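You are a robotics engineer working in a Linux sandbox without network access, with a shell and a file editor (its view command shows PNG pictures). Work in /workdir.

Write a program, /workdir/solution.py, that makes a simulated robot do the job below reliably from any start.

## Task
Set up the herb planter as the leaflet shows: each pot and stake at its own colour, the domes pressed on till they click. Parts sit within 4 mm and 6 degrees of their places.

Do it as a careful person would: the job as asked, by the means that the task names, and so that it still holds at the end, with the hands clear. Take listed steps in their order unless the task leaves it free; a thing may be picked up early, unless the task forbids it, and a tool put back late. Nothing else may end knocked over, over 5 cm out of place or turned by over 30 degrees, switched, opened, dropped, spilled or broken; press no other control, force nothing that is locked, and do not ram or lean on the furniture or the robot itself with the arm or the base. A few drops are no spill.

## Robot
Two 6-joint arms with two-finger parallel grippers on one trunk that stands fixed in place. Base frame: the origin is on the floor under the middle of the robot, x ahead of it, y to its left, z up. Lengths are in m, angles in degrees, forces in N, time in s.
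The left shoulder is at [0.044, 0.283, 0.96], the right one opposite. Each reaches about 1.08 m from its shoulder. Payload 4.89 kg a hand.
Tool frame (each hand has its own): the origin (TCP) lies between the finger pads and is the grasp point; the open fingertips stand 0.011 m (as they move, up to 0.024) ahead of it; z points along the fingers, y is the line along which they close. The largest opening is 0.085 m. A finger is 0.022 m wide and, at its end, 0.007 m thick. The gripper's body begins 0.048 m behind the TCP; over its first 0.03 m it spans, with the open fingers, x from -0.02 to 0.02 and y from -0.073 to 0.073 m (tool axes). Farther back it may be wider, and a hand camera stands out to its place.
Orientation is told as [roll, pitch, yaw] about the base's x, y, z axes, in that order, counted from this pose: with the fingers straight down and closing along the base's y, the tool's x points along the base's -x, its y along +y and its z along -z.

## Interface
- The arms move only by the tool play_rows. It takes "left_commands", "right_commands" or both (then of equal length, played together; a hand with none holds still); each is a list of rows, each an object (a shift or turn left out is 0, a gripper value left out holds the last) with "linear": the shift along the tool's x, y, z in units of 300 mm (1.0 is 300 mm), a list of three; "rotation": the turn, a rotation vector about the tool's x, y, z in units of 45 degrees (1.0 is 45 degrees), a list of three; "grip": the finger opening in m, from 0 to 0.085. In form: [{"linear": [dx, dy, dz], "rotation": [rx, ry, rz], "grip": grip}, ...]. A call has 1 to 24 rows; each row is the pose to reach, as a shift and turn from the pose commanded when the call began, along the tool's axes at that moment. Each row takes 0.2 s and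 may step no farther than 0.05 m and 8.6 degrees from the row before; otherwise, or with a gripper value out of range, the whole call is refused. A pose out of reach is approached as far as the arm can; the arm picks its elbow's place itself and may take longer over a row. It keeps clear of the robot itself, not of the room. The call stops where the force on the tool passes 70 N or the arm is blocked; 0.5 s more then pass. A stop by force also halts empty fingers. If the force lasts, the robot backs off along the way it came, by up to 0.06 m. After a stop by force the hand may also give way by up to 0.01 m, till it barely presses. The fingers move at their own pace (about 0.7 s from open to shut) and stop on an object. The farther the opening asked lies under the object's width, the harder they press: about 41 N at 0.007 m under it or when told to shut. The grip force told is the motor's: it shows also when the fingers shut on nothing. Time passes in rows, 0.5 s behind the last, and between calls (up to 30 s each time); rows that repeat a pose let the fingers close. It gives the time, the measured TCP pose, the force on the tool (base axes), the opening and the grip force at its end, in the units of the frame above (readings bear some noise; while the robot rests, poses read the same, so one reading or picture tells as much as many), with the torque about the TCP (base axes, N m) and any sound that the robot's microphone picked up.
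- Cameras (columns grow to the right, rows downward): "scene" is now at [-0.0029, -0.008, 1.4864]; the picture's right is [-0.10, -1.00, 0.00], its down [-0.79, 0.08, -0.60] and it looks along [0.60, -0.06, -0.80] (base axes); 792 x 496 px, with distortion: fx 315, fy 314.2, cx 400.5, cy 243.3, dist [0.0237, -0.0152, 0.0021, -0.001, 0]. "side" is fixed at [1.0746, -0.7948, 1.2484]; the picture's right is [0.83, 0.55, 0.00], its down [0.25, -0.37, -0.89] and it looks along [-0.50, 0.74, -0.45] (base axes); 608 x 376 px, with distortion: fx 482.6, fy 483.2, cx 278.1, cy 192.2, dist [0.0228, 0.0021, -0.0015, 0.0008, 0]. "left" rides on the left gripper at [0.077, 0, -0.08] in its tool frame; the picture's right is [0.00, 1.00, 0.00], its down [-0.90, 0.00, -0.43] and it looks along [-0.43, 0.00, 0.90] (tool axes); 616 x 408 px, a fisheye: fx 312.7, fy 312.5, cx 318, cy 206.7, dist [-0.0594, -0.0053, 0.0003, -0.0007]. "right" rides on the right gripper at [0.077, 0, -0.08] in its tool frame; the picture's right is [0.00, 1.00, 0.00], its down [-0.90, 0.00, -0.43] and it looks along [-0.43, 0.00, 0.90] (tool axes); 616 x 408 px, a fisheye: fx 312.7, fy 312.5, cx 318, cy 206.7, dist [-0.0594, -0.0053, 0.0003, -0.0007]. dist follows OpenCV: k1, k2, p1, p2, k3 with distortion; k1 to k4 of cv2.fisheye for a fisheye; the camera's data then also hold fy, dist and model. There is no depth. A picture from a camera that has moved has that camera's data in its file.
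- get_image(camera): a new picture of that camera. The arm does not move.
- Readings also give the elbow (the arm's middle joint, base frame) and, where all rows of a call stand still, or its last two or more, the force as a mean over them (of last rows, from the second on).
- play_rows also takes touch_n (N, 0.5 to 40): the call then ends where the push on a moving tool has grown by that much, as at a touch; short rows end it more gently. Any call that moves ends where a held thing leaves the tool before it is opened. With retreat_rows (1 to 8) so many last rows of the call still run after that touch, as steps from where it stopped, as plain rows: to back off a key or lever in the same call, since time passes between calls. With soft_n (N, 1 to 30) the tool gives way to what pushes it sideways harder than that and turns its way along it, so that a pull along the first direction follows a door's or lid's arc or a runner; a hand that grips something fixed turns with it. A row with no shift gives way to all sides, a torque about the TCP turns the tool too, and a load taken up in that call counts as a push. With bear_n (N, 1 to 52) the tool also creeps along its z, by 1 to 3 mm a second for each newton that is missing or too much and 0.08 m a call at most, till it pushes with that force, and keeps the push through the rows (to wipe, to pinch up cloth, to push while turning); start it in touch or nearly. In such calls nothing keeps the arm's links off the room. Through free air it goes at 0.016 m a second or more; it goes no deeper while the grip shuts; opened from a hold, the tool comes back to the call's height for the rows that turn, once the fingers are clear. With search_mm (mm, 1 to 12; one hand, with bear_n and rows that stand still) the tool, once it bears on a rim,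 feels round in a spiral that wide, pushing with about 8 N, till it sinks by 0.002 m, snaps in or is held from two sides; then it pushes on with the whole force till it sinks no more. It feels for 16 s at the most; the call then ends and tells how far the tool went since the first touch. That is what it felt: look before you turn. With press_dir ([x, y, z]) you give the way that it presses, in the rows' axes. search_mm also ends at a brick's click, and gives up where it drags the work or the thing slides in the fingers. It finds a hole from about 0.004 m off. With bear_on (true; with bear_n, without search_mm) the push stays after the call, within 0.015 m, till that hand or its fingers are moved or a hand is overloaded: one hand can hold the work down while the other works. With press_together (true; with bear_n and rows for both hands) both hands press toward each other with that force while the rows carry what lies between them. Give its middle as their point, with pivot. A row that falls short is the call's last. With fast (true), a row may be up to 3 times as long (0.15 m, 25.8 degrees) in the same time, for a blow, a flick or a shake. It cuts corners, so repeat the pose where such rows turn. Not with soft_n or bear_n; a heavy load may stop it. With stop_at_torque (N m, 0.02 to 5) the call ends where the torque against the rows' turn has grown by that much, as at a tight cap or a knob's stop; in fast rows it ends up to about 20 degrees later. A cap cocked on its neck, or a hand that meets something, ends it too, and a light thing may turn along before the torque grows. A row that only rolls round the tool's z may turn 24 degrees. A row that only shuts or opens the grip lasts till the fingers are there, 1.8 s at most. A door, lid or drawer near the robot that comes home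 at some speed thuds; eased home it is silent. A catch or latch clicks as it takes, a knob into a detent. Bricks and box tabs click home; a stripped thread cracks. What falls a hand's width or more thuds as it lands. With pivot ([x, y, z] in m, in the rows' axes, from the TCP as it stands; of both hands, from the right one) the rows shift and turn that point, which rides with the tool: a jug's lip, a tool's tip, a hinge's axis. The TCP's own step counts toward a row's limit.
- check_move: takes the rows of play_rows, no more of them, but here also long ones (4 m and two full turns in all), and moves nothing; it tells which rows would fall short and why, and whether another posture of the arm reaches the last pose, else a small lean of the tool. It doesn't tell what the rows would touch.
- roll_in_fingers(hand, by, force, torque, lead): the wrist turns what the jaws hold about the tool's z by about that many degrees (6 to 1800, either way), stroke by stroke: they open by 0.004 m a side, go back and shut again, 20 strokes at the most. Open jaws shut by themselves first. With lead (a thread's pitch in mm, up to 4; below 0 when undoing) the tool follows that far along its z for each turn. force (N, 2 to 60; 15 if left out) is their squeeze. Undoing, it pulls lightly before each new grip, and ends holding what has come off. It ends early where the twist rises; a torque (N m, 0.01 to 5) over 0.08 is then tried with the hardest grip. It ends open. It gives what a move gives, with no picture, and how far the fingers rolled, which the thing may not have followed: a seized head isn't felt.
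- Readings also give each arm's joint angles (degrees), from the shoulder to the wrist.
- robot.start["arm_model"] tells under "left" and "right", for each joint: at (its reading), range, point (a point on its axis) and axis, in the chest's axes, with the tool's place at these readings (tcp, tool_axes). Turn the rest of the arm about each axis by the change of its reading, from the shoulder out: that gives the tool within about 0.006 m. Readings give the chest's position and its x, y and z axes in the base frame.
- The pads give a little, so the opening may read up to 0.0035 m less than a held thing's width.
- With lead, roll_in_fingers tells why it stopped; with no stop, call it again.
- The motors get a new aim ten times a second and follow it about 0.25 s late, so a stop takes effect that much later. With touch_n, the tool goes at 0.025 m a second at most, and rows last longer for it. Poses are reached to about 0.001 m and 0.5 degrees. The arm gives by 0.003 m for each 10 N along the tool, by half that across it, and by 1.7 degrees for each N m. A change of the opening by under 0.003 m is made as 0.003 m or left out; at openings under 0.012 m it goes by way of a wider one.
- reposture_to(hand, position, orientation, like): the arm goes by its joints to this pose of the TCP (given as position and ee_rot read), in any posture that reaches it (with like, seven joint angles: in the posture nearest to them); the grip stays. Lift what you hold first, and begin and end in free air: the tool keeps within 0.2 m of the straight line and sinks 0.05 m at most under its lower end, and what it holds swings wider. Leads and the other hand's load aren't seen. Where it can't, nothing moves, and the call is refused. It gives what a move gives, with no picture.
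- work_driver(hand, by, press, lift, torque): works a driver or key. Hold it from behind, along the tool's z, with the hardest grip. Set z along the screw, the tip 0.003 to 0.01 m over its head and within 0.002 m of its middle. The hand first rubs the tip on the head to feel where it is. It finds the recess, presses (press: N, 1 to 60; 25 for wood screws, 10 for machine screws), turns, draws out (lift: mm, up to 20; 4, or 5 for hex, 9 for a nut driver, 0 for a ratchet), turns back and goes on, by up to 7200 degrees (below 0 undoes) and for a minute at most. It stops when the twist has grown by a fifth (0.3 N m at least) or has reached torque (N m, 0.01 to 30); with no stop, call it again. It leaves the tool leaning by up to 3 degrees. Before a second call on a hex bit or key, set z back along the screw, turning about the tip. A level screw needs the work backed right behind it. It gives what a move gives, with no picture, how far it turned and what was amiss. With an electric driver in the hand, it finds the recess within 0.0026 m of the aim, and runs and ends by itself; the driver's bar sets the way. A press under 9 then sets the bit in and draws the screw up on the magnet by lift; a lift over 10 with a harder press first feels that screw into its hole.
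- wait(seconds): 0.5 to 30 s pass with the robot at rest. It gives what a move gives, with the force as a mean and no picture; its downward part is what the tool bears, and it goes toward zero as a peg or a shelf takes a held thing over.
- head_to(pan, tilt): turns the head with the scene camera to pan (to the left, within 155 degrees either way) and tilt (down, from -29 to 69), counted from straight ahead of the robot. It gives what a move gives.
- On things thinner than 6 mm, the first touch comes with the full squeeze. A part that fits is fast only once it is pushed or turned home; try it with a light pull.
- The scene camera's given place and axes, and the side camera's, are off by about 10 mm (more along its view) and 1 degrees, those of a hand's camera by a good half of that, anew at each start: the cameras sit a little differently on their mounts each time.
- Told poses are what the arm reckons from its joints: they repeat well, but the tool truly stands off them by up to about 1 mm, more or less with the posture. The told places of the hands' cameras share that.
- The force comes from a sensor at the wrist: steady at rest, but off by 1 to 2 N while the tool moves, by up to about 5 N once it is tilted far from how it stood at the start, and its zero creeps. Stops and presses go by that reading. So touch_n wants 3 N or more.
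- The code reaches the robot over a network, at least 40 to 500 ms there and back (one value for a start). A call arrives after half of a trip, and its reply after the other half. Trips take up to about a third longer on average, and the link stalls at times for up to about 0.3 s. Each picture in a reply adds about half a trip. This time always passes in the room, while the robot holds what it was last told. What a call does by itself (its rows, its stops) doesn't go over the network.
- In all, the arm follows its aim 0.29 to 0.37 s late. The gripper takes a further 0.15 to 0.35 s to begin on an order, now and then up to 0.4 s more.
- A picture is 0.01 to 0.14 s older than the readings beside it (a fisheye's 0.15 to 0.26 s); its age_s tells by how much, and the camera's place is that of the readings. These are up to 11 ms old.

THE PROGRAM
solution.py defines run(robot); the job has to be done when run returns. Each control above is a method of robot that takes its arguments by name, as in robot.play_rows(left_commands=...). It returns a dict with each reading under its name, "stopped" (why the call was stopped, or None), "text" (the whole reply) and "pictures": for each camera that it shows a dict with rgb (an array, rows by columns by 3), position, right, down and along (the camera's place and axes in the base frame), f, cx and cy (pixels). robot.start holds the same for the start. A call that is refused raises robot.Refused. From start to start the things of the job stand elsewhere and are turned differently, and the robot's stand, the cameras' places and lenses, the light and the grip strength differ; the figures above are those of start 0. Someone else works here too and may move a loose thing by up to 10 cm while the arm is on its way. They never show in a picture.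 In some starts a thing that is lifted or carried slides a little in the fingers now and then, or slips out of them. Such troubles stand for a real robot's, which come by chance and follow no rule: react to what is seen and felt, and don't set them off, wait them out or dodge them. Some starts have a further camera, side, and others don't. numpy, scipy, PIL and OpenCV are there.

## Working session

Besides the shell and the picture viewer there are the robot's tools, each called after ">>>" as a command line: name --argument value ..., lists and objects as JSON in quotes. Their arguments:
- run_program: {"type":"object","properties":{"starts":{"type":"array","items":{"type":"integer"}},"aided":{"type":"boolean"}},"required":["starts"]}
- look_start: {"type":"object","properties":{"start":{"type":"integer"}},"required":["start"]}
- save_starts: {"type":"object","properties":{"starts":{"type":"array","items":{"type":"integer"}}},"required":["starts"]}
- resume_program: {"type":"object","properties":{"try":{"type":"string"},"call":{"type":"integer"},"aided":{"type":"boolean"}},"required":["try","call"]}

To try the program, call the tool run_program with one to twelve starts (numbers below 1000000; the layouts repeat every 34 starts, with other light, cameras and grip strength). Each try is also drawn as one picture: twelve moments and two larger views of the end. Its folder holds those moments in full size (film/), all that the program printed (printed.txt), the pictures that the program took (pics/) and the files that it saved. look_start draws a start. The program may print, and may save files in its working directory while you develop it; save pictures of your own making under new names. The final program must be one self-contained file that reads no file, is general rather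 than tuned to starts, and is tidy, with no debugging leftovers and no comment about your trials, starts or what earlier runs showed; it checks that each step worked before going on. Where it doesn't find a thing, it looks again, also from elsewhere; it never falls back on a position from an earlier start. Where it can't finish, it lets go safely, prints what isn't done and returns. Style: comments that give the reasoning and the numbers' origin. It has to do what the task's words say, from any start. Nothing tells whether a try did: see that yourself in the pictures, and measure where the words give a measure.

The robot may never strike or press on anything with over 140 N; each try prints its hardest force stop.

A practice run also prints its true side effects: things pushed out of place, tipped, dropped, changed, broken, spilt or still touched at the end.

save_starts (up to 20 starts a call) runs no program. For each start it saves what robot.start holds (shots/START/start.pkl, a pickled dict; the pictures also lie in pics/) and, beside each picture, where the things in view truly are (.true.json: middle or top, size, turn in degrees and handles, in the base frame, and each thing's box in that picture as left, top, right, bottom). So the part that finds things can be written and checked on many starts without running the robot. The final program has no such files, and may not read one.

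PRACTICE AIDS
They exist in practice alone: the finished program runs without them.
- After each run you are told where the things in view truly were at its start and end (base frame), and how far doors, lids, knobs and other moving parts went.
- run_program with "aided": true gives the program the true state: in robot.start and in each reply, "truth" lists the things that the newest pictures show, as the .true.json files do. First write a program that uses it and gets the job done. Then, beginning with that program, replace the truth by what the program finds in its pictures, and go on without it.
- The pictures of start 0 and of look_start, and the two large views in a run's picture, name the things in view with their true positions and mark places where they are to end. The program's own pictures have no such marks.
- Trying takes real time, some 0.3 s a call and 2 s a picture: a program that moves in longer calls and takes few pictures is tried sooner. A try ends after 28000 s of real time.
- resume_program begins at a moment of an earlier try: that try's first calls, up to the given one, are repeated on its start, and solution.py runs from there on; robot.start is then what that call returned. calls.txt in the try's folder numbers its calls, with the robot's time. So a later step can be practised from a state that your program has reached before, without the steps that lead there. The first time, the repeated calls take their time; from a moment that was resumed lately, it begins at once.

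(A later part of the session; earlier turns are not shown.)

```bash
            spread, pivot = np.array((0.4, 0.4, 0.3, 0.8, 0.8, 0.5)), part.pose @ shift(z=20)
        for size in (1, 6):
            fit = Fit(views, part.shape, part.pose, spread * (size, size, 1, 1, 1, size), pivot,
                      self.others(part) + list(more))
            note("base", part, fit)
            if fit.share > SURE:
                part.pose = fit.pose
                break
        return fit.share > GONE

    def sits(self, part):
        """Whether the part's measured pose is in its place, within the task's 4 mm and 6 degrees."""
        error = min((inv(part.goal) @ part.pose @ twin for twin in part.twins),
                    key=lambda T: norm(rotvec(T)))
        if norm(error[:3, 3]) > 4 or norm(rotvec(error)) > 6:
            return False
        part.pose = part.goal @ error
        return True

    def check(self, part, views):
        """Measures a part in its hole. The hole holds it sideways, so one view tells its height."""
        guess = min((part.goal @ twin for twin in part.twins),
                    key=lambda T: norm(rotvec(inv(T) @ part.pose)))
        spread = (*np.add(part.play, 0.3).clip(0, 1), 2.5, 1.5, 1.5, 1.2)
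        fit = Fit(views, part.shape, guess, spread, guess @ shift(z=part.depth / 2),
                  self.others(part), toned=False)
        note("check", part, fit, inv(guess) @ fit.pose)
        if fit.length > 15:  # else it is hidden, as a pot is under its dome
            part.pose, part.views = fit.pose, views
            if fit.share < 0.2:
                part.lose()
            elif not self.sits(part):
                part.placed = False

    def click(self, dome):
        """Presses on the knob with shut fingertips till the dome is heard to click."""
        top = level(dome.pose @ shift(z=47))
        tools = [top @ turn(Z, yaw) @ DOWN @ shift(z=-fingertip(0)) for yaw in range(0, 360, 15)]
        for arm in sorted(self.arms, key=lambda arm: arm is not self.active):
            costs = np.array([0.05 * norm(rotvec(inv(arm.tool) @ T)) for T in tools])
            tool = self.choose(arm, tools, costs, 0, dome)[1]
            if tool is not None:
                break
        else:
            raise Trouble("no hand reaches the dome's knob")
        self.use(arm)
        self.travel(arm, raised(tool, 45), settle=4, grip=0)
        arm.go(raised(tool, 6))
        arm.feel(raised(tool, -5))
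        note("pressed", dome, arm, 4)
        for force in (30, 52):  # push fits take 5 to 45 N
            if not arm.heard_snap:
                arm.move(arm.tool, settle=10, bear_n=force)
                note("pressed", dome, arm, force)
        arm.move(raised(arm.tool, 50), pace=20)
        return arm.heard_snap

    def carry(self, part):
        """Takes a part to its place, or to where it can be taken in a better way."""
        plan = self.fetch(part)
        arm = plan.arm
        try:
            self.check_hold(part, plan)
            arm.go(raised(arm.tool, part.lift), pace=8)
            self.check_hold(part, plan)
            if plan.final:
                self.insert(part, plan)
        except Trouble:
            if arm.holds(plan.grasp):
                self.set_down(part, plan, plan.pick)
            else:
                part.last = apply(arm.tool @ inv(plan.grasp.tool), part.shape.centre)
                arm.release(plan.grasp.width + 16)
            raise
        if plan.final:
            view = arm.look()
            self.refresh(part.base, [view])
            self.check(part, [view])
        else:
            self.set_down(part, plan, plan.place)

    def install(self, part):
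        """One try at getting a part, which has been found, into its place."""
        for arm in self.arms:
            arm.heard_snap = False
        if not self.sits(part):
            self.carry(part)
        if part.pose is not None and self.sits(part):
            part.placed = part.shape is not DOME or self.click(part)
            if not part.placed:
                self.carry(part)  # lifted off and set on anew, it may click at the next try

    def lay_out(self):
        """Calibrates the hands' cameras and finds all the parts."""
        self.find_deck()
        views = {arm: self.calibrate(arm) or self.calibrate(arm) for arm in self.arms}
        self.arms = [arm for arm in self.arms if views[arm]]
        if not self.arms:
            raise Lost("the hands' cameras don't make out the deck")
        views = sum(views.values(), [])
        for distance in (400, 330):
            views += self.look_at(apply(self.deck.pose, (0, 130, 0)), distance)
            self.find_planter(views, self.deck.centre)
            if self.tank.placed:
                break
        else:
            raise Lost("the tank isn't to be seen")
        self.kit = self.tank.pose
        views = self.survey()
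        self.tank.pose = self.measure(self.tank, views, self.tank.pose, 1, 0.3).pose
        for part in self.parts[2:]:
            self.find(part, views, self.tank.centre, 540)
            if part.pose is not None and part.holder:
                self.holders.append(part.pose)
            if part.pose is not None and part.stands and abs(part.pose[2, 3] - self.board) < 3:
                self.spots.append(part.centre[:2])
        for part in self.parts[2:]:
            if part.pose is None:
                self.hunt(part, views, self.tank.centre, 540)
                if part.pose is not None:
                    part.lose()
                    self.look_round(part.last)

    def work(self):
        """Takes the first step that isn't done, till a last look all round shows them all done."""
        while True:
            part = next((part for part in self.parts if not part.placed), None)
            if part is None:
                self.look_round(self.tank.centre, 380)
                if all(part.placed for part in self.parts):
                    return
                continue
            part.tries += 1
            if part.tries > 8:
                raise Lost(f"giving up on the {part.name}")
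            try:
                if part.pose is None:
                    self.search(part)
                else:
                    self.install(part)
            except Trouble as trouble:
                print(trouble)
                note("trouble", part)
                self.look_round(part.centre if part.pose is not None else
                                part.last if part.last is not None else self.kit[:3, 3])


def run(robot):
    job = Job(robot)
    try:
        job.lay_out()
        job.work()
    except (Lost, Trouble) as trouble:
        print(trouble)
    if job.active:
        with contextlib.suppress(Trouble):
            job.park(job.active)
    left = [part.name for part in job.parts[1:] if not part.placed]
    print("Not done: " + ", ".join(left) if left else "The planter is set up.")
E
python3 - <<'E'
p='/workdir/src/d_arm.py'; s=open(p).read()
s=s.replace('''class Trouble(Exception):
    """A step didn't work out."""


class Lost(Trouble):
    """A part can't be had, so that trying again is of no use."""''','''class Trouble(Exception):
    """A step didn't work out, and may be tried again."""


class Lost(Exception):
    """Trying again is of no use."""''')
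s=s.replace("        self.heard = []\n","        self.heard_snap = False\n")
s=s.replace('''        self.heard += [line for line in reply["text"].splitlines() if line.startswith("heard")]''','''        self.heard_snap |= any(line.startswith("heard") and "snap" in line
                               for line in reply["text"].splitlines())''')
open(p,'w').write(s)
E
python3 -c "import dev; P=dev.make_parts(); print([len(p.grasps) for p in P])"
```

```text
[0, 10, 10, 10, 10, 10, 14, 14, 14, 14, 22, 22, 22, 22, 7, 3, 30]
```

```bash
cd /workdir && ls && wc -l src/*.py && cat src/a_geom.py
```

```text
cal2.npy
cases.pkl
dev.py
dv.py
kin.py
lib0.py
lib1.py
m0.py
m2.pkl
mk.sh
mkdev.sh
mont.py
old
pics
runs
shots
solution.py
src
start0
stats.py
t1.py
t10.py
t11.py
t12.py
t13.py
t14.py
t15.py
t16.py
t17.py
t2.py
t3.py
t4.py
t5.py
t6.py
t7.py
t8.py
t9.py
truth.py
v
  164 src/a_geom.py
  206 src/b_parts.py
  338 src/c_vision.py
  189 src/d_arm.py
  655 src/e_job.py
  100 src/z_dev.py
 1652 total
"""Sets up the herb planter in the leaflet's order: deck, pots, domes, stakes, gauge, mast, lamp.

Lengths are in mm and angles in degrees; poses are 4x4 matrices. Only the Arm class talks to
the robot in its own units. The sizes of the parts were measured on the kit; where they lie is
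found in the pictures each time.
"""
import collections
import contextlib
import dataclasses
import functools
import itertools

import cv2
import numpy as np
from scipy import ndimage
from scipy.spatial import ConvexHull, KDTree
from scipy.spatial.transform import Rotation

# ---------------------------------------------------------------------------------- geometry

X, Y, Z = np.eye(3)
norm, inv = np.linalg.norm, np.linalg.inv


def pose(position=(0, 0, 0), axes=np.eye(3)):
    T = np.eye(4)
    T[:3, :3], T[:3, 3] = axes, position
    return T


def shift(x=0, y=0, z=0):
    return pose((x, y, z))


def turn(axis, degrees=1.0):
    return pose(axes=Rotation.from_rotvec(np.multiply(axis, degrees), degrees=True).as_matrix())


def step(six):
    """A small move, given as a shift and a rotation vector."""
    return pose(six[:3]) @ turn(six[3:])


def rotvec(T):
    return Rotation.from_matrix(T[:3, :3]).as_rotvec(degrees=True)


def apply(T, points):
    return np.asarray(points, float) @ T[:3, :3].T + T[:3, 3]


def unit(v):
    return v / (norm(v, axis=-1, keepdims=True) + 1e-12)


def angle(a, b):
    return np.degrees(np.arccos(np.clip(unit(a) @ unit(b), -1, 1)))


def heading(T):
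    return np.degrees(np.arctan2(T[1, 0], T[0, 0]))


def level(T):
    """The same place and heading, standing upright."""
    return pose(T[:3, 3]) @ turn(Z, heading(T))


# The tool with its fingers straight down, closing along y; its camera is then on the -x side.
DOWN = turn(Y, 180)


class Solid:
    """A convex piece of a thing: its bounding planes, and its edges cut into short bits.

    tone is the direction in RGB in which the piece differs from what lies round it, if known.
    """

    def __init__(self, corners, tone=(0, 0, 0), flat=False):
        corners = np.array(corners, float)
        hull = ConvexHull(corners)
        normals = hull.equations[:, :3]
        self.planes, self.flat = np.unique(hull.equations.round(5), axis=0), flat
        bits = []
        for face, neighbours in enumerate(hull.neighbors):
            for k, other in enumerate(neighbours):
                if other > face and normals[face] @ normals[other] < 0.9999:
                    a, b = corners[np.delete(hull.simplices[face], k)]
                    n = int(np.ceil(norm(b - a) / 6))
                    bits += [(a + (b - a) * (i + 0.5) / n, (b - a) / n, normals[face],
                              normals[other], tone) for i in range(n)]
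        self.bits = np.array(bits, float)

    def distance(self, points):
        """Never more than the true distance of each point; below zero inside."""
        return (points @ self.planes[:, :3].T + self.planes[:, 3]).max(1)

    def hides(self, points, eye, grow):
        """Whether the solid, grown by so much, lies between each point and the eye."""
        outside = points @ self.planes[:, :3].T + self.planes[:, 3] - grow
        rate = (eye - points) @ self.planes[:, :3].T + 1e-9
        cross = -outside / rate
        enter = np.where(rate < 0, cross, 0).max(1).clip(0)
        return enter < np.where(rate > 0, cross, 1).min(1).clip(None, 1)


def box(xs, ys, zs, **look):
    return Solid(list(itertools.product(xs, ys, zs)), **look)


def circle(r, x=0, y=0, z=0, sides=36):
    a = np.linspace(0, 2 * np.pi, sides, endpoint=False)
    r = r * (1 + (np.pi / sides) ** 2 / 4)  # edge middles and corners then err equally
    return np.c_[x + r * np.cos(a), y + r * np.sin(a), z + 0 * a]


def oblong(width, depth, x=0, y=0, z=0):
    return np.array([(x + i * width / 2, y + j * depth / 2, z) for i in (-1, 1) for j in (-1, 1)])


def lathe(profile, sides=36, **look):
    """A round piece from its (radius, height) pairs."""
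    return Solid(np.concatenate([circle(r, z=z, sides=sides) for r, z in profile]), **look)


def mark(outline, tone):
    """A printed patch or the mouth of a hole: only its outline shows, and only from above."""
    return Solid(np.r_[outline, [outline.mean(0) - Z]], tone, flat=True)


class Shape:
    """A thing as it shows in pictures. Its bulk adds what is in the way but has no plain edges."""

    def __init__(self, *solids, more=None):
        self.bulk = Shape(*solids, more) if more else self
        self.solids = [s for s in solids if not s.flat]
        self.bits = np.concatenate([s.bits for s in solids])
        self.printed = np.concatenate([np.full(len(s.bits), s.flat) for s in solids])
        self.points = self.bits[:, 0]
        self.cores = np.array([s.bits[:, 0].mean(0) for s in self.solids])
        self.centre = (self.points.min(0) + self.points.max(0)) / 2
        self.radius = norm(self.points - self.centre, axis=1).max()
        # How far it reaches from each of its axes, which tells how much a turn shows.
        self.spans = np.array([norm(np.cross(self.points - self.centre, a), axis=1).max() for a in (X, Y, Z)])

    def distance(self, points):
        return np.min([s.distance(points) for s in self.solids], 0)

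    def hides(self, points, eye, grow):
        return np.any([s.hides(points, eye, grow) for s in self.solids], 0)

    def bottom(self, T):
        return apply(T, self.points)[:, 2].min()


def gap(a, Ta, b, Tb):
    """About how far two shapes are apart; below zero where they overlap."""
    a, b, move = a.bulk, b.bulk, inv(Tb) @ Ta
    if b.distance(apply(move, [a.centre]))[0] > a.radius + 10:
        return np.inf
    return min(b.distance(apply(move, np.r_[a.points[::2], a.cores])).min(),
               a.distance(apply(inv(move), b.points[::3])).min())
```

```bash
cd /workdir && cat src/b_parts.py
```

```text
# ----------------------------------------------------------------------------------- the kit

def chroma(*rgb):
    return unit(np.array(rgb, float) - np.mean(rgb))


LIGHT = unit(np.ones(3))
TONE = {"green": chroma(50, 140, 45), "yellow": chroma(225, 180, 35),
        "purple": chroma(110, 55, 160), "red": chroma(200, 45, 40),
        "blue": chroma(45, 110, 175), "orange": chroma(225, 110, 45)}

# Deck frame: the middle of its top, x along the rings, y away from the stakes' slots.
RING_X = {"green": -108, "yellow": -45, "purple": 45, "red": 108}
RING_Y, SLOT_Y, GAUGE_XY = 8, -33, (141, -28)
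DECK = Shape(
    box((-155, 155), (-45, 45), (-10, 0), tone=-LIGHT),
    box((-6, 6), (-18, 26), (0, 18)),
    mark(circle(7.5, *GAUGE_XY, sides=16), -LIGHT),
    *[mark(oblong(11, 3.6, x, SLOT_Y), -LIGHT) for x in RING_X.values()],
    *[mark(circle(r, x, RING_Y), sign * TONE[colour])
      for colour, x in RING_X.items() for r, sign in ((30.5, 1), (23, -1))])

# Tank frame: the middle of its rim, y toward the mast's socket.
SOCKET_Y = 64.3
TANK = Shape(
    *[box((-159, 159), (47 * s, 50 * s), (-65, 0), tone=LIGHT) for s in (-1, 1)],
    *[box((156 * s, 159 * s), (-47, 47), (-65, 0), tone=LIGHT) for s in (-1, 1)],
    box((-17.25, 17.25), (50, SOCKET_Y + 14.25), (-65, 4), tone=LIGHT),
    mark(oblong(22.8, 14.8, 0, SOCKET_Y, 4), -LIGHT))
# The leaflet leans behind the kit; the hands keep out of this wedge (tank frame).
LEAFLET = Shape(*[Solid([(x + dx, y, z) for dx in (0, 48) for y, z in ((235, -70), (350, 230), (400, -70))])
                  for x in range(-240, 240, 48)])

# The parts lie on the kit's board or close beside it (tank frame).
AREA = box((-375, 530), (-240, 300), (-90, 100))
# Upright stakes and the gauge stand in holders, which hide their lowest 30 mm.
HOLDER = Shape(box((-13, 13), (-13, 13), (-1, 29.5)))


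# The other parts' frames: the middle of the foot, z up as the part stands in the planter.
def pot_shape(tone):
    seedling = lathe([(15, 52), (15, 70)], sides=12)
    return Shape(lathe([(17, 0), (22.5, 36)], tone=tone), lathe([(26, 36), (26, 40)], tone=tone),
                 lathe([(22, 40), (22, 52.8)], tone=tone), mark(circle(19.5, z=53), -tone),
                 more=seedling)


def stake_shape(tone):
    stem = np.r_[oblong(2.5, 3), oblong(10, 3, z=7.5), oblong(10, 3, z=30)]
    return Shape(Solid(stem, tone), box((-15, 15), (-1.5, 1.5), (30, 56), tone=tone))


DOME = Shape(lathe([(25.3, 0), (25.3, 30), (24, 35.5), (20.5, 39.5), (15, 41.5)]),
             lathe([(6.5, 41), (6.5, 46.9)], sides=12), mark(circle(7, z=47), LIGHT))
GAUGE = Shape(lathe([(7, 0), (7, 89)], sides=20, tone=TONE["blue"]),
              lathe([(9.5, 55), (9.5, 59)], sides=20, tone=TONE["blue"]))
MAST = Shape(box((-11, 11), (-7, 7), (0, 200)))
LAMP = Shape(box((-17, 17), (-13, 13), (0, 34), tone=TONE["orange"]),
             box((-14, 14), (-38, -13), (0, 12), tone=TONE["orange"]),
             box((-135, 135), (-74.7, -36.7), (0, 12), tone=TONE["orange"]))


# ------------------------------------------------------------------------------- the gripper

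def fingertip(opening):
    """How far the tips stand ahead of the TCP: 11 mm open, 24 mm shut, on 57.5 mm links."""
    return np.sqrt(57.5 ** 2 - (opening / 2 - 5.5) ** 2) - 33


@functools.lru_cache(None)
def gripper(opening):
    """The gripper's shape in the tool frame: its body, fingers and links."""
    pad, tip, span = opening / 2, fingertip(opening), min(73, 64 + opening / 7)
    solids = [box((-20, 20), (-span, span), (-90, -48))]
    finger = [(0, 0), (7, 0), (13.5, 8), (13.5, 38), (0, 38)]  # (off the pad, behind the tip)
    link = [(0, 36), (14, 24), (32, 40), (span - pad, tip + 48), (12 - pad, tip + 48)]
    for side in (-1, 1):
        for outline, half in ((finger, 11), (link, 19)):
            solids.append(Solid([(x, side * (pad + y), tip - z)
                                 for x in (-half, half) for y, z in outline]))
    return Shape(*solids)


@functools.lru_cache(None)
def hand(opening):
    """The gripper with the wrist and the camera's bracket behind it."""
    return Shape(*gripper(opening).solids, lathe([(40, -200), (40, -85)], sides=12),
                 box((-55, 98), (-25, 25), (-125, -82)))


# ------------------------------------------------------------------------------- the parts

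Grasp = collections.namedtuple("Grasp", "tool width squeeze cost")


def grasps(point, width, closings, leans, below=None, give=85, cost=0):
    """Tool poses in a part's frame, aimed at a point. They close along the part's y turned by a
    closing, to give mm under the width. The fingers (22 mm wide) reach 9 mm past the point,
    or else so far that their lowest corner is so many mm below it."""
    found = []
    for lean, closing in itertools.product(leans, closings):
        sin, cos = abs(np.sin(np.radians(lean))), np.cos(np.radians(lean))
        bite = 9 if below is None else (below - 11 * sin) / cos
        tool = (shift(*point) @ turn(Z, closing) @ turn(Y, lean) @ DOWN
                @ shift(z=bite - fingertip(width)))
        found.append(Grasp(tool, width, max(0, width - give), cost + 0.2 * abs(lean)))
    return found


@dataclasses.dataclass(eq=False)
class Part:
    name: str
    shape: Shape
    cue: str                 # what it stands out by in a picture
    rest: np.ndarray         # how it lies in the kit, from the board's top
    cuts: tuple              # heights over the board at which its outline is plain
    tilt: float              # how far it may lean from that
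    base: "Part" = None      # what it goes into
    seat: np.ndarray = None  # its place in the base's frame
    depth: float = 0         # its way from the first possible touch to the seat
    hover: float = 0         # a height over the seat from which its foot and the hole both show
    play: tuple = ()         # how far off along x and y it still finds the hole
    grasps: list = ()
    twins: tuple = (np.eye(4),)  # the turns that leave it looking the same
    stands: tuple = ()       # turns about its x at which it can be set down for a new grip
    holder: bool = False     # whether it comes standing in a holder
    pose: np.ndarray = None  # None while it is held or missing
    last: np.ndarray = None  # where it was last known to be
    views: list = ()         # the views that show it at that pose
    strayed: bool = False    # whether it may lie any way round
    placed: bool = False
    tries: int = 0

    @property
    def centre(self):
        return apply(self.pose, self.shape.centre)

    @property
    def goal(self):
        return self.base.pose @ self.seat

    @property
    def lift(self):
        """How far it has to rise before it is free to go sideways."""
        return 36 if self.holder else 12

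    def lose(self):
        if self.pose is not None:
            self.last = self.centre
        self.pose, self.placed = None, False


ROUND = tuple(turn(Z, a) for a in range(0, 360, 10))
BAR = tuple(end @ turn(Z, a) for end in (np.eye(4), shift(z=200) @ turn(X, 180)) for a in (0, 180))


def make_parts():
    """The tank, then the parts in the order of the leaflet.

    Each has its usual grasps first. Those at 45 degrees and more are for a part that lies on
    its side: taken so, it stands upright with the hand leaning as far the other way. Pots,
    domes and stakes are light plastic and get a mild grip, 3 mm under their width.
    """
    flat, over = np.eye(4), (45, -45, 90, -90, 135, -135, 180)
    tank = Part("tank", TANK, "light", shift(z=65), (63,), 0.1)
    deck = Part("deck", DECK, "dark", shift(z=18), (16,), 0.2, tank, shift(z=1), 9, 25, (1, 2),
                grasps((0, 2, 10), 12, (90, 270), range(-30, 31, 15), 7))
    pots = [Part(f"{colour} pot", pot_shape(TONE[colour]), colour, flat, (39,), 3,
                 deck, shift(x, RING_Y, -36), 36, 50, (1, 1),
                 grasps((0, 0, 47), 44, (0,), (0, -15, 15), 5.5, give=3)
                 + grasps((0, 0, 38), 52, (0,), over, give=3), ROUND, (0, 76))
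            for colour, x in RING_X.items()]
    # A dome has to pass over the seedling, 30 mm above the pot's flange.
    domes = [Part(f"dome for the {colour} pot", DOME, "light", flat, (45,), 10,
                  deck, shift(x, RING_Y, 4.5), 12, 43, (1, 1),
                  grasps((0, 0, 26), 50, (0,), range(-45, 46, 15), 11, give=3)
                  + grasps((0, 0, 18), 50, (0,), over, give=3), ROUND, (0, 90))
             for colour, x in RING_X.items()]
    # Held by their edges, the stakes leave the fingers room beside the domes. In a leaning
    # hand they tip a little at each touch. A lying one is pinched with the fingers' corners.
    by_edges = (grasps((0, 0, 47), 30, (90, 270), (0,), 8, give=3)
                + grasps((0, 0, 47), 30, (90, 270), (-15, 15, -30, 30), 8, give=3, cost=10))
    for below, cost in ((2.2, 12), (1, 22), (0, 32)):
        by_edges += grasps((0, 0, 37), 30, (90, 270), (-45, 45), below, give=3, cost=cost)
    stakes = [Part(f"{colour} stake", stake_shape(TONE[colour]), colour, flat, (40, 50), 1,
                   deck, shift(x, SLOT_Y, -30), 30, 42, (3, 0.35), by_edges, holder=True)
              for colour, x in RING_X.items()]
    gauge = Part("gauge", GAUGE, "blue", flat, (40, 86), 1,
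                 deck, shift(*GAUGE_XY, -55), 55, 67, (0.45, 0.45),
                 grasps((0, 0, 82), 14, (0,), range(-30, 31, 15), 8)
                 + grasps((0, 0, 74), 14, (0,), (-45, 45), 6, cost=5), ROUND, holder=True)
    # On its rests the mast lies 8 mm over the board, which lets the fingers reach deeper.
    mast = Part("mast", MAST, "dark", shift(z=15) @ turn(X, 90), (8, 22), 0.3,
                tank, shift(0, SOCKET_Y, -35), 39, 60, (0.4, 0.4),
                grasps((0, 0, 135), 22, (90,), (-45,), 11.5)
                + grasps((0, 0, 135), 22, (90,), (-45,), 6, cost=8)
                + grasps((0, 0, 135), 14, (0,), (-45,), 9, cost=8), BAR)
    # Closing across the bar, the flat pads carry the lamp's overhang.
    lamp = Part("lamp", LAMP, "orange", flat, (10,), 0.5, mast, shift(z=169), 31, 80, (0.4, 0.4),
                grasps((0, 0, 25), 26, (0, 180), range(-30, 31, 15), 11)
                + grasps((0, 0, 22), 34, (90, 270), range(-30, 31, 15), 12, cost=8)
                + grasps((0, 0, 20), 34, (90, 270), over, cost=8), stands=(0, 90))
    lamp.grasps = [g for g in lamp.grasps if gap(gripper(g.width + 16), g.tool, LAMP, flat) > 1]
    return [tank, deck, *pots, *domes, *stakes, gauge, mast, lamp]
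```

```bash
cd /workdir && cat src/c_vision.py
```

```text
# ------------------------------------------------------------------------------------ seeing

def balanced(rgb):
    """Takes out the colour cast, judged by the pixels that are grey or white under some light."""
    some = rgb[::6, ::6].reshape(-1, 3)
    red, green, blue = some.T
    grey = ((abs(2 * green - red - blue) < 0.15 * green) & (abs(red - blue) < 0.4 * green)
            & (green > 80) & (some.max(1) < 250))
    return rgb / np.median(some[grey] / green[grey, None], 0) if grey.sum() > 100 else rgb


class View:
    """A picture with its camera. A hand camera's pose is corrected by its arm's mount."""

    def __init__(self, picture, arm=None, opening=85):
        self.rgb = balanced(picture["rgb"].astype(np.float32))
        axes = np.c_[picture["right"], picture["down"], picture["along"]]
        self.told = pose(np.multiply(picture["position"], 1000),
                         Rotation.from_matrix(axes).as_matrix())
        self.focal = np.array([picture["f"], picture.get("fy", picture["f"])])
        self.middle = np.array([picture["cx"], picture["cy"]])
        self.dist = np.r_[picture.get("dist", []), np.zeros(5)]
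        self.fisheye = picture.get("model") == "fisheye"
        self.arm, self.opening = arm, int(round(opening))

    @property
    def camera(self):
        return self.told @ self.arm.mount if self.arm else self.told

    def pixels(self, q):
        """The pixels of points that are given in the camera's frame (OpenCV's lens models)."""
        k = self.dist
        if self.fisheye:
            r = np.hypot(q[..., 0], q[..., 1]) + 1e-9
            t = np.arctan2(r, q[..., 2]).clip(0, 1.4)  # farther out the lens model folds back
            xy = q[..., :2] * (t * np.polyval([k[3], k[2], k[1], k[0], 1], t * t) / r)[..., None]
        else:
            x, y = np.moveaxis(q[..., :2] / q[..., 2:].clip(1), -1, 0).clip(-2, 2)
            r2 = x * x + y * y
            g = np.polyval([k[4], k[1], k[0], 1], r2)
            xy = np.stack([x * g + 2 * k[2] * x * y + k[3] * (r2 + 2 * x * x),
                           y * g + k[2] * (r2 + 2 * y * y) + 2 * k[3] * x * y], -1)
        return xy * self.focal + self.middle

    def project(self, points):
        return self.pixels(apply(inv(self.camera), points))

    def inside(self, px):
        ok = ((px > 4) & (px < np.array(self.rgb.shape[1::-1]) - 5)).all(-1)
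        # A fisheye's picture goes dark about 305 px from its middle.
        return ok & (norm(px - self.middle, axis=-1) < 295) if self.fisheye else ok

    def sample(self, px, blur=0):
        rgb = cv2.GaussianBlur(self.rgb, (0, 0), blur) if blur else self.rgb
        grid = px.reshape(len(px), -1, 2).astype(np.float32)
        out = cv2.remap(rgb, grid, None, cv2.INTER_LINEAR, borderMode=cv2.BORDER_REPLICATE)
        return out.reshape(px.shape[:-1] + (3,))

    def sees(self, points, others=()):
        """Whether points are in the picture and not behind the fingers or the other things."""
        ok = self.inside(self.project(points))
        if self.arm:
            others = [*others, (gripper(self.opening), self.told @ inv(CAMERA))]
        eye = self.camera[:3, 3]
        for shape, T in others:
            back = inv(T)
            ok[ok] = ~shape.hides(apply(back, points[ok]), apply(back, eye), 1.0)
        return ok


# The hand camera in the tool frame, as the robot tells it.
CAMERA = shift(77, 0, -79.5) @ turn(Y, -25.48) @ turn(Z, 90)


def outline(view, shape, T, others):
    """The bits of a shape's edges that should show in a view, and their kinds: 2 for marks,
    1 for the outline against the background, and 0 for creases and edges before the thing's
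    own body, which may be faint."""
    eye = apply(inv(T), view.camera[:3, 3])
    middle, _, n1, n2, _ = shape.bits.transpose(1, 0, 2)
    front1, front2 = (((eye - middle) * n).sum(1) > 0 for n in (n1, n2))
    keep = (front1 != front2) | front1 & ((n1 * n2).sum(1) < 0.5)
    keep[keep] = ~shape.hides(middle[keep], eye, -0.2)
    keep[keep] = view.sees(apply(T, middle[keep]), others)
    beside = (middle + unit(n1 + n2) / 2)[keep]
    plain = (front1 != front2)[keep] & (shape.printed[keep] | ~shape.hides(beside, 2 * beside - eye, 0))
    bits = shape.bits[keep]
    bits[~plain, 4] = 0
    return bits, plain * (1 + shape.printed[keep])


def edge_peaks(view, bits, T, reach):
    """Looks across each bit for colour steps. Gives its outward normal in the picture, the
    offsets and strengths (0 to 1) of the strongest steps, and its weight (less under 6 px)."""
    middle, along, n1, n2, tone = bits.transpose(1, 0, 2)
    px = view.project(apply(T, middle))
    along = view.project(apply(T, middle + along / 2)) - view.project(apply(T, middle - along / 2))
    normal = unit(along)[:, ::-1] * (1, -1)
    outward = view.project(apply(T, middle + unit(n1 + n2) * 0.1)) - px
    normal *= np.where((normal * outward).sum(1) < 0, -1, 1)[:, None]
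    offsets = np.arange(-reach - 2, reach + 2.1, 0.5)
    lines = px[:, None] + offsets[:, None] * normal[:, None]
    profile = np.mean([view.sample(lines + along[:, None] * f) for f in (-.4, -.2, 0, .2, .4)], 0)
    slope = 2 * ndimage.gaussian_filter1d(profile, 1.5, axis=1, order=1, mode="nearest")
    slope = np.where(tone.any(1)[:, None], -(slope * tone[:, None]).sum(2), norm(slope, axis=2))
    slope *= 150 / (profile.mean((1, 2)) + 30)[:, None]  # steps count alike in light and shade
    before, here, after = slope[:, 3:-5], slope[:, 4:-4], slope[:, 5:-3]
    height = np.where((here > before) & (here >= after), here - 1, 0).clip(0)  # 1: the grain
    exact = offsets[4:-4] + (after - before) / (4 * (2 * here - before - after).clip(1e-6))
    best = np.argsort(-height, 1)[:, :2 + int(reach) // 4]
    height, exact = (np.take_along_axis(a, best, 1) for a in (height, exact))
    return normal, exact.clip(-reach, reach), height / (height + 6), (norm(along, axis=1) / 6).clip(0, 1)


class Fit:
    """Moves a shape till its edges lie on the colour steps in the views.

    spread tells how far the guess may be off, along and about the axes of the frame pivot.
    Unless toned, any colour step counts, as it has to for a pot on a ring of its own colour.
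    With mount_spread the camera's mount is fitted as well. The results are pose, mount,
    length (how many bits of edge should show), share (how much of that is there, 0 to 1),
    quality (stricter: outline and marks both have to be there) and support (the quality in
    each view).
    """

    SWELL = 0.4  # px by which blur and glare may shift all of an outline outward or inward

    def __init__(self, views, shape, guess, spread, pivot=None, others=(), toned=True,
                 mount_spread=(0,) * 6):
        self.views, self.shape, self.guess = views, shape, guess
        self.others, self.toned = others, toned
        self.pivot = guess @ pose(shape.centre) if pivot is None else pivot
        spread = np.r_[spread, mount_spread]
        self.basis = np.diag(spread)[spread > 0]
        x = np.zeros(len(self.basis))
        for wide in (True, False, False):
            x = self.improve(x, wide)
        self.pose, self.mount = self.placed(x)

    def placed(self, x):
        move = x @ self.basis
        return self.pivot @ step(move[:6]) @ inv(self.pivot) @ self.guess, step(move[6:])

    def improve(self, x, wide):
        places = [self.placed(x + d) for d in np.r_[[0 * x], np.eye(len(x)) * 0.01]]
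        rows = []
        for k, view in enumerate(self.views):
            poses = [view.camera @ inv(view.camera @ mount) @ T for T, mount in places]
            bits, kind = outline(view, self.shape, poses[0], self.others)
            bits[:, 4] *= self.toned
            if len(bits) > 2:
                px = np.array([view.project(apply(T, bits[:, 0])) for T in poses])
                rows.append(((px[1:] - px[0]) / 0.01, k, bits, kind, poses[0]))
        self.length, self.share, self.quality, self.support = 0, 0, 0, np.zeros(len(self.views))
        if not rows:
            return x
        # The first search reaches as far as twice the spread carries the edges.
        carry = np.median(np.concatenate([norm(row[0], axis=0).max(1) for row in rows]))
        reach = np.clip(2 * carry, 4, 40).round() if wide else 3
        found = []
        for motion, k, bits, kind, T in rows:
            normal, offset, strength, size = edge_peaks(self.views[k], bits, T, reach)
            found.append((np.c_[(motion * normal).sum(2).T, self.SWELL * (kind > 0)], offset,
                          strength * size[:, None], size, kind, np.full(len(bits), k)))
        J, offset, strength, size, kind, index = map(np.concatenate, zip(*found))
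        # Each try is drawn toward the steps near it, by a pull that narrows to 0.7 px.
        x = np.r_[x, 0]
        tries = np.random.default_rng(0).normal(size=(64 if wide else 1, len(x)))
        tries[0] = 0
        for width in np.geomspace(max(reach / 5, 1.2), 0.7, 12 if wide else 6):
            near = strength * np.exp(-0.5 * ((offset - (tries @ J.T)[..., None]) / width) ** 2)
            weight, target = near.max(2), offset[np.arange(len(J)), near.argmax(2)]
            weight /= 2 * width ** 2
            A = (J.T * weight[:, None]) @ J + np.eye(len(x))
            tries = np.linalg.solve(A, ((weight * target) @ J - x)[..., None])[..., 0]
        match = near.max(2)
        best = np.argmax(match.sum(1) - ((x + tries) ** 2).sum(1))

        def rate(chosen):
            groups = [chosen & (kind == k) for k in (1, 2)]
            shares = [match[best, g].sum() / size[g].sum() for g in groups if size[g].sum() > 3]
            return np.prod(shares) ** (1 / len(shares)) if shares else 0

        # Three more bits that count as missing keep a few lucky ones from proving anything.
        self.length = size[kind > 0].sum()
        self.share = match[best, kind > 0].sum() / (self.length + 3)
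        self.quality = rate(index >= 0)
        self.support = np.array([rate(index == k) for k in range(len(self.views))])
        return (x + tries[best])[:-1]


CELL = 3  # mm; about one pixel of the head camera on the table


def cue(rgb, name):
    """How much each colour looks like the name: one of TONE, "light" or "dark"."""
    if name not in TONE:
        return np.log(rgb.min(-1).clip(110)) if name == "light" else -np.log(rgb[..., 1:].mean(-1) + 10)
    likeness = unit(rgb - rgb.mean(-1, keepdims=True)) @ np.array(list(TONE.values())).T
    hue = (likeness.argmax(-1) == list(TONE).index(name)) & (likeness.max(-1) > 0.9)
    return hue * ((np.ptp(rgb, axis=-1) / (rgb.max(-1) + 10) - 0.3) / 0.2).clip(0, 1)


def level_grid(centre, half):
    line = np.arange(-(half // CELL), half // CELL + 1) * CELL
    return np.stack(np.meshgrid(line, line, [0], indexing="ij"), -1)[:, :, 0] + centre


def cue_map(views, name, grid, others=()):
    """The views' mean cue on a level grid. Only things at that height line up in all views."""
    total, count = np.zeros((2,) + grid.shape[:2])
    coarse = grid[::4, ::4]
    for view in views:
        seen = view.sees(coarse.reshape(-1, 3), others).reshape(coarse.shape[:2])
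        seen = np.kron(ndimage.binary_erosion(seen), np.ones((4, 4)))[:len(grid), :len(grid)]
        # Steep, near views count most: in them a thing hides little beside it.
        way = view.camera[:3, 3] - grid
        weight = seen * (way[..., 2].clip(0) / (way ** 2).sum(-1)) ** 4
        total += weight * cue(view.sample(view.project(grid)), name)
        count += weight
    if count.any():
        total = np.where(count > 0, total / count.clip(1e-30), total.sum() / count.sum())
    return total.astype(np.float32)


def peaks(score, count, apart):
    tops = np.argwhere(score == ndimage.maximum_filter(score, 2 * apart // CELL + 1))
    return [tuple(p) for p in tops[np.argsort(-score[tuple(tops.T)])[:count]]]


def spot_deck(view, centre, half):
    """Finds the row of four coloured rings. Its length in the picture gives its height."""
    grid = level_grid(centre, half)
    ring = (abs(norm(level_grid(0, 36), axis=-1) - 27) < 7).astype(np.float32)
    maps = {colour: cv2.filter2D(cue_map([view], colour, grid), -1, ring / ring.sum())
            for colour in RING_X}
    best, found = 0.1, None  # a ring fills about half of its band
    for green, red in itertools.product(peaks(maps["green"], 8, 30), peaks(maps["red"], 8, 30)):
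        row = np.subtract(red, green) / (RING_X["red"] - RING_X["green"])
        middle, scale = np.add(red, green) / 2, 1 / (CELL * norm(row) + 1e-9)
        score = min(maps[c][tuple(np.round(middle + x * row).astype(int))]
                    for c, x in RING_X.items())
        if score > best and 0.75 < scale < 1.3:
            eye = view.camera[:3, 3]
            place = eye + scale * ((grid[green] + grid[red]) / 2 - eye)
            best, found = score, (pose(place) @ turn(Z, np.degrees(np.arctan2(row[1], row[0])))
                                  @ shift(y=-RING_Y))
    return found


def spot(views, shape, name, rest, heights, headings, centre, half, others):
    """Likely poses of a shape that lies as in rest, turned to one of the headings: where its
    level cut stands out from the band round it on all its long sides. Seen aslant, an upright
    thing smears out to opposite sides at its lowest and highest cut; what is left is its own."""
    grids = [level_grid((*centre[:2], height), half) for height in heights]
    seen = np.min([cue_map(views, name, grid, others) for grid in grids], 0)
    patch = level_grid(Z * np.mean(heights), shape.radius + 15)
    rest = shift(*-apply(rest, shape.centre)[:2]) @ rest
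    scores = []
    for yaw in headings:
        gap = shape.distance(apply(inv(turn(Z, yaw) @ rest), patch.reshape(-1, 3)))
        inside = (gap < 1.5).reshape(patch.shape[:2])
        away, nearest = ndimage.distance_transform_edt(~inside, CELL, return_indices=True)
        dx, dy = np.indices(inside.shape) - nearest
        side = np.round((np.degrees(np.arctan2(dy, dx)) - yaw) / 90) % 4
        bands = [(away > 4) & (away < 13) & (side == k) for k in range(4)]
        scores.append(np.min([cv2.filter2D(seen, -1, inside / inside.sum() - band / band.sum())
                              for band in bands if band.sum() > 0.1 * np.sum(bands)], 0))
    score, which = np.max(scores, 0), np.argmax(scores, 0)
    return [(score[p], shift(*grids[0][p][:2]) @ turn(Z, headings[which[p]]) @ rest)
            for p in peaks(score, 200, 18) if score[p] > 0.05]




@functools.lru_cache(None)
def silhouettes(shape):
    """The shape's outline from 600 directions, each as 32 points with their outward normals."""
    k = np.arange(600) + 0.5
    height, around = 1 - k / 300, k * np.pi * (3 - np.sqrt(5))  # evenly spread by the golden angle
    ways = np.c_[np.sqrt(1 - height ** 2)[:, None] * np.c_[np.cos(around), np.sin(around)], height]
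    table = []
    for way in ways:
        middle, along, n1, n2, _ = shape.bits[~shape.printed].transpose(1, 0, 2)
        across = np.cross(along, way)
        across *= np.sign((across * (n1 + n2)).sum(1))[:, None]
        keep = (n1 @ way > 0) != (n2 @ way > 0)
        keep[keep] = ~shape.hides((middle + unit(across) - 500 * way)[keep], 1e5 * way, 0)
        run = np.cumsum(norm(across, axis=1) * keep)
        chosen = np.searchsorted(run, (np.arange(32) + 0.5) / 32 * run[-1])
        table.append((middle[chosen], unit(across[chosen])))
    return KDTree(ways), np.array(table, np.float32)


def contrast(view, shape, tone, axes, places, reach):
    """For many poses at once: how much the colours so many mm inside and outside of the
    shape's outline differ (toward the tone, if there is one), from -1 to 1."""
    ways, table = silhouettes(shape)
    eyes = np.einsum("nij,ni->nj", axes, view.camera[:3, 3] - places) - shape.centre
    points, outward = (table[ways.query(unit(eyes))[1]] @ axes[:, None].swapaxes(2, 3)).swapaxes(0, 1)
    px = [view.project(points + side * reach * outward + places[:, None]) for side in (-1, 1)]
    inner, outer = (view.sample(p, 0.7 * reach) for p in px)  # a millimetre is about a pixel
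    change = (inner - outer) * 150 / ((inner + outer).mean(2, keepdims=True) / 2 + 30)
    change = change @ tone if tone.any() else norm(change, axis=2)
    return (view.inside(px[0]) * change / (abs(change) + 15)).mean(1)


def swarm(views, shape, name, spots, floor):
    """Likely poses of a shape that may lie any way round, with its middle near one of the spots.
    Random poses are strewn where the cue stands out; the best are bred on while the blur narrows."""
    rng, size, weight = np.random.default_rng(0), min(shape.spans.min(), 22), 0
    for view in views:
        near, far = (ndimage.gaussian_filter(cue(view.rgb, name), r) for r in (size / 2, 2 * size))
        weight += ndimage.map_coordinates((near - far).clip(0, 0.2), view.project(spots).T[::-1], order=0)
    weight = (weight / len(views) + 0.02) ** 2
    centres = rng.choice(spots, 30000, p=weight / weight.sum()) + rng.normal(0, 3, (30000, 3))
    turns, spots = Rotation.random(len(centres), random_state=0), KDTree(spots)
    tone = TONE.get(name, LIGHT * (name == "light"))
    for families, reach in zip(np.geomspace(200, 16, 20).astype(int), np.geomspace(5, 1.2, 20)):
        axes = turns.as_matrix()
        places = centres - axes @ shape.centre
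        lowest = places[:, 2] + (axes[:, 2] @ shape.points[::5].T).min(1)
        score = np.mean([contrast(view, shape, tone, axes, places, reach) for view in views], 0)
        score -= 0.03 * ((floor - lowest).clip(0) + (spots.query(centres)[0] - 8).clip(0))
        # Poses that are like a better one, or near it, make room for rivals.
        traits, best = np.c_[centres, axes[:, :, 2] * shape.spans[0]], []
        for _ in range(families):
            best.append(score.argmax())
            score -= norm(traits - traits[best[-1]], axis=1) < 12
            score -= 0.02 * (norm(centres - centres[best[-1]], axis=1) < 30)
        parents = np.repeat(best, 20)
        noise = rng.normal(size=(len(parents), 6)) * rng.uniform(0.2, 1.2, (len(parents), 1)) * reach
        noise[::20] = 0
        centres = centres[parents] + noise[:, :3]
        turns = turns[parents] * Rotation.from_rotvec(noise[:, 3:] / shape.spans)
    return [pose(places[k], axes[k]) for k in best]
```

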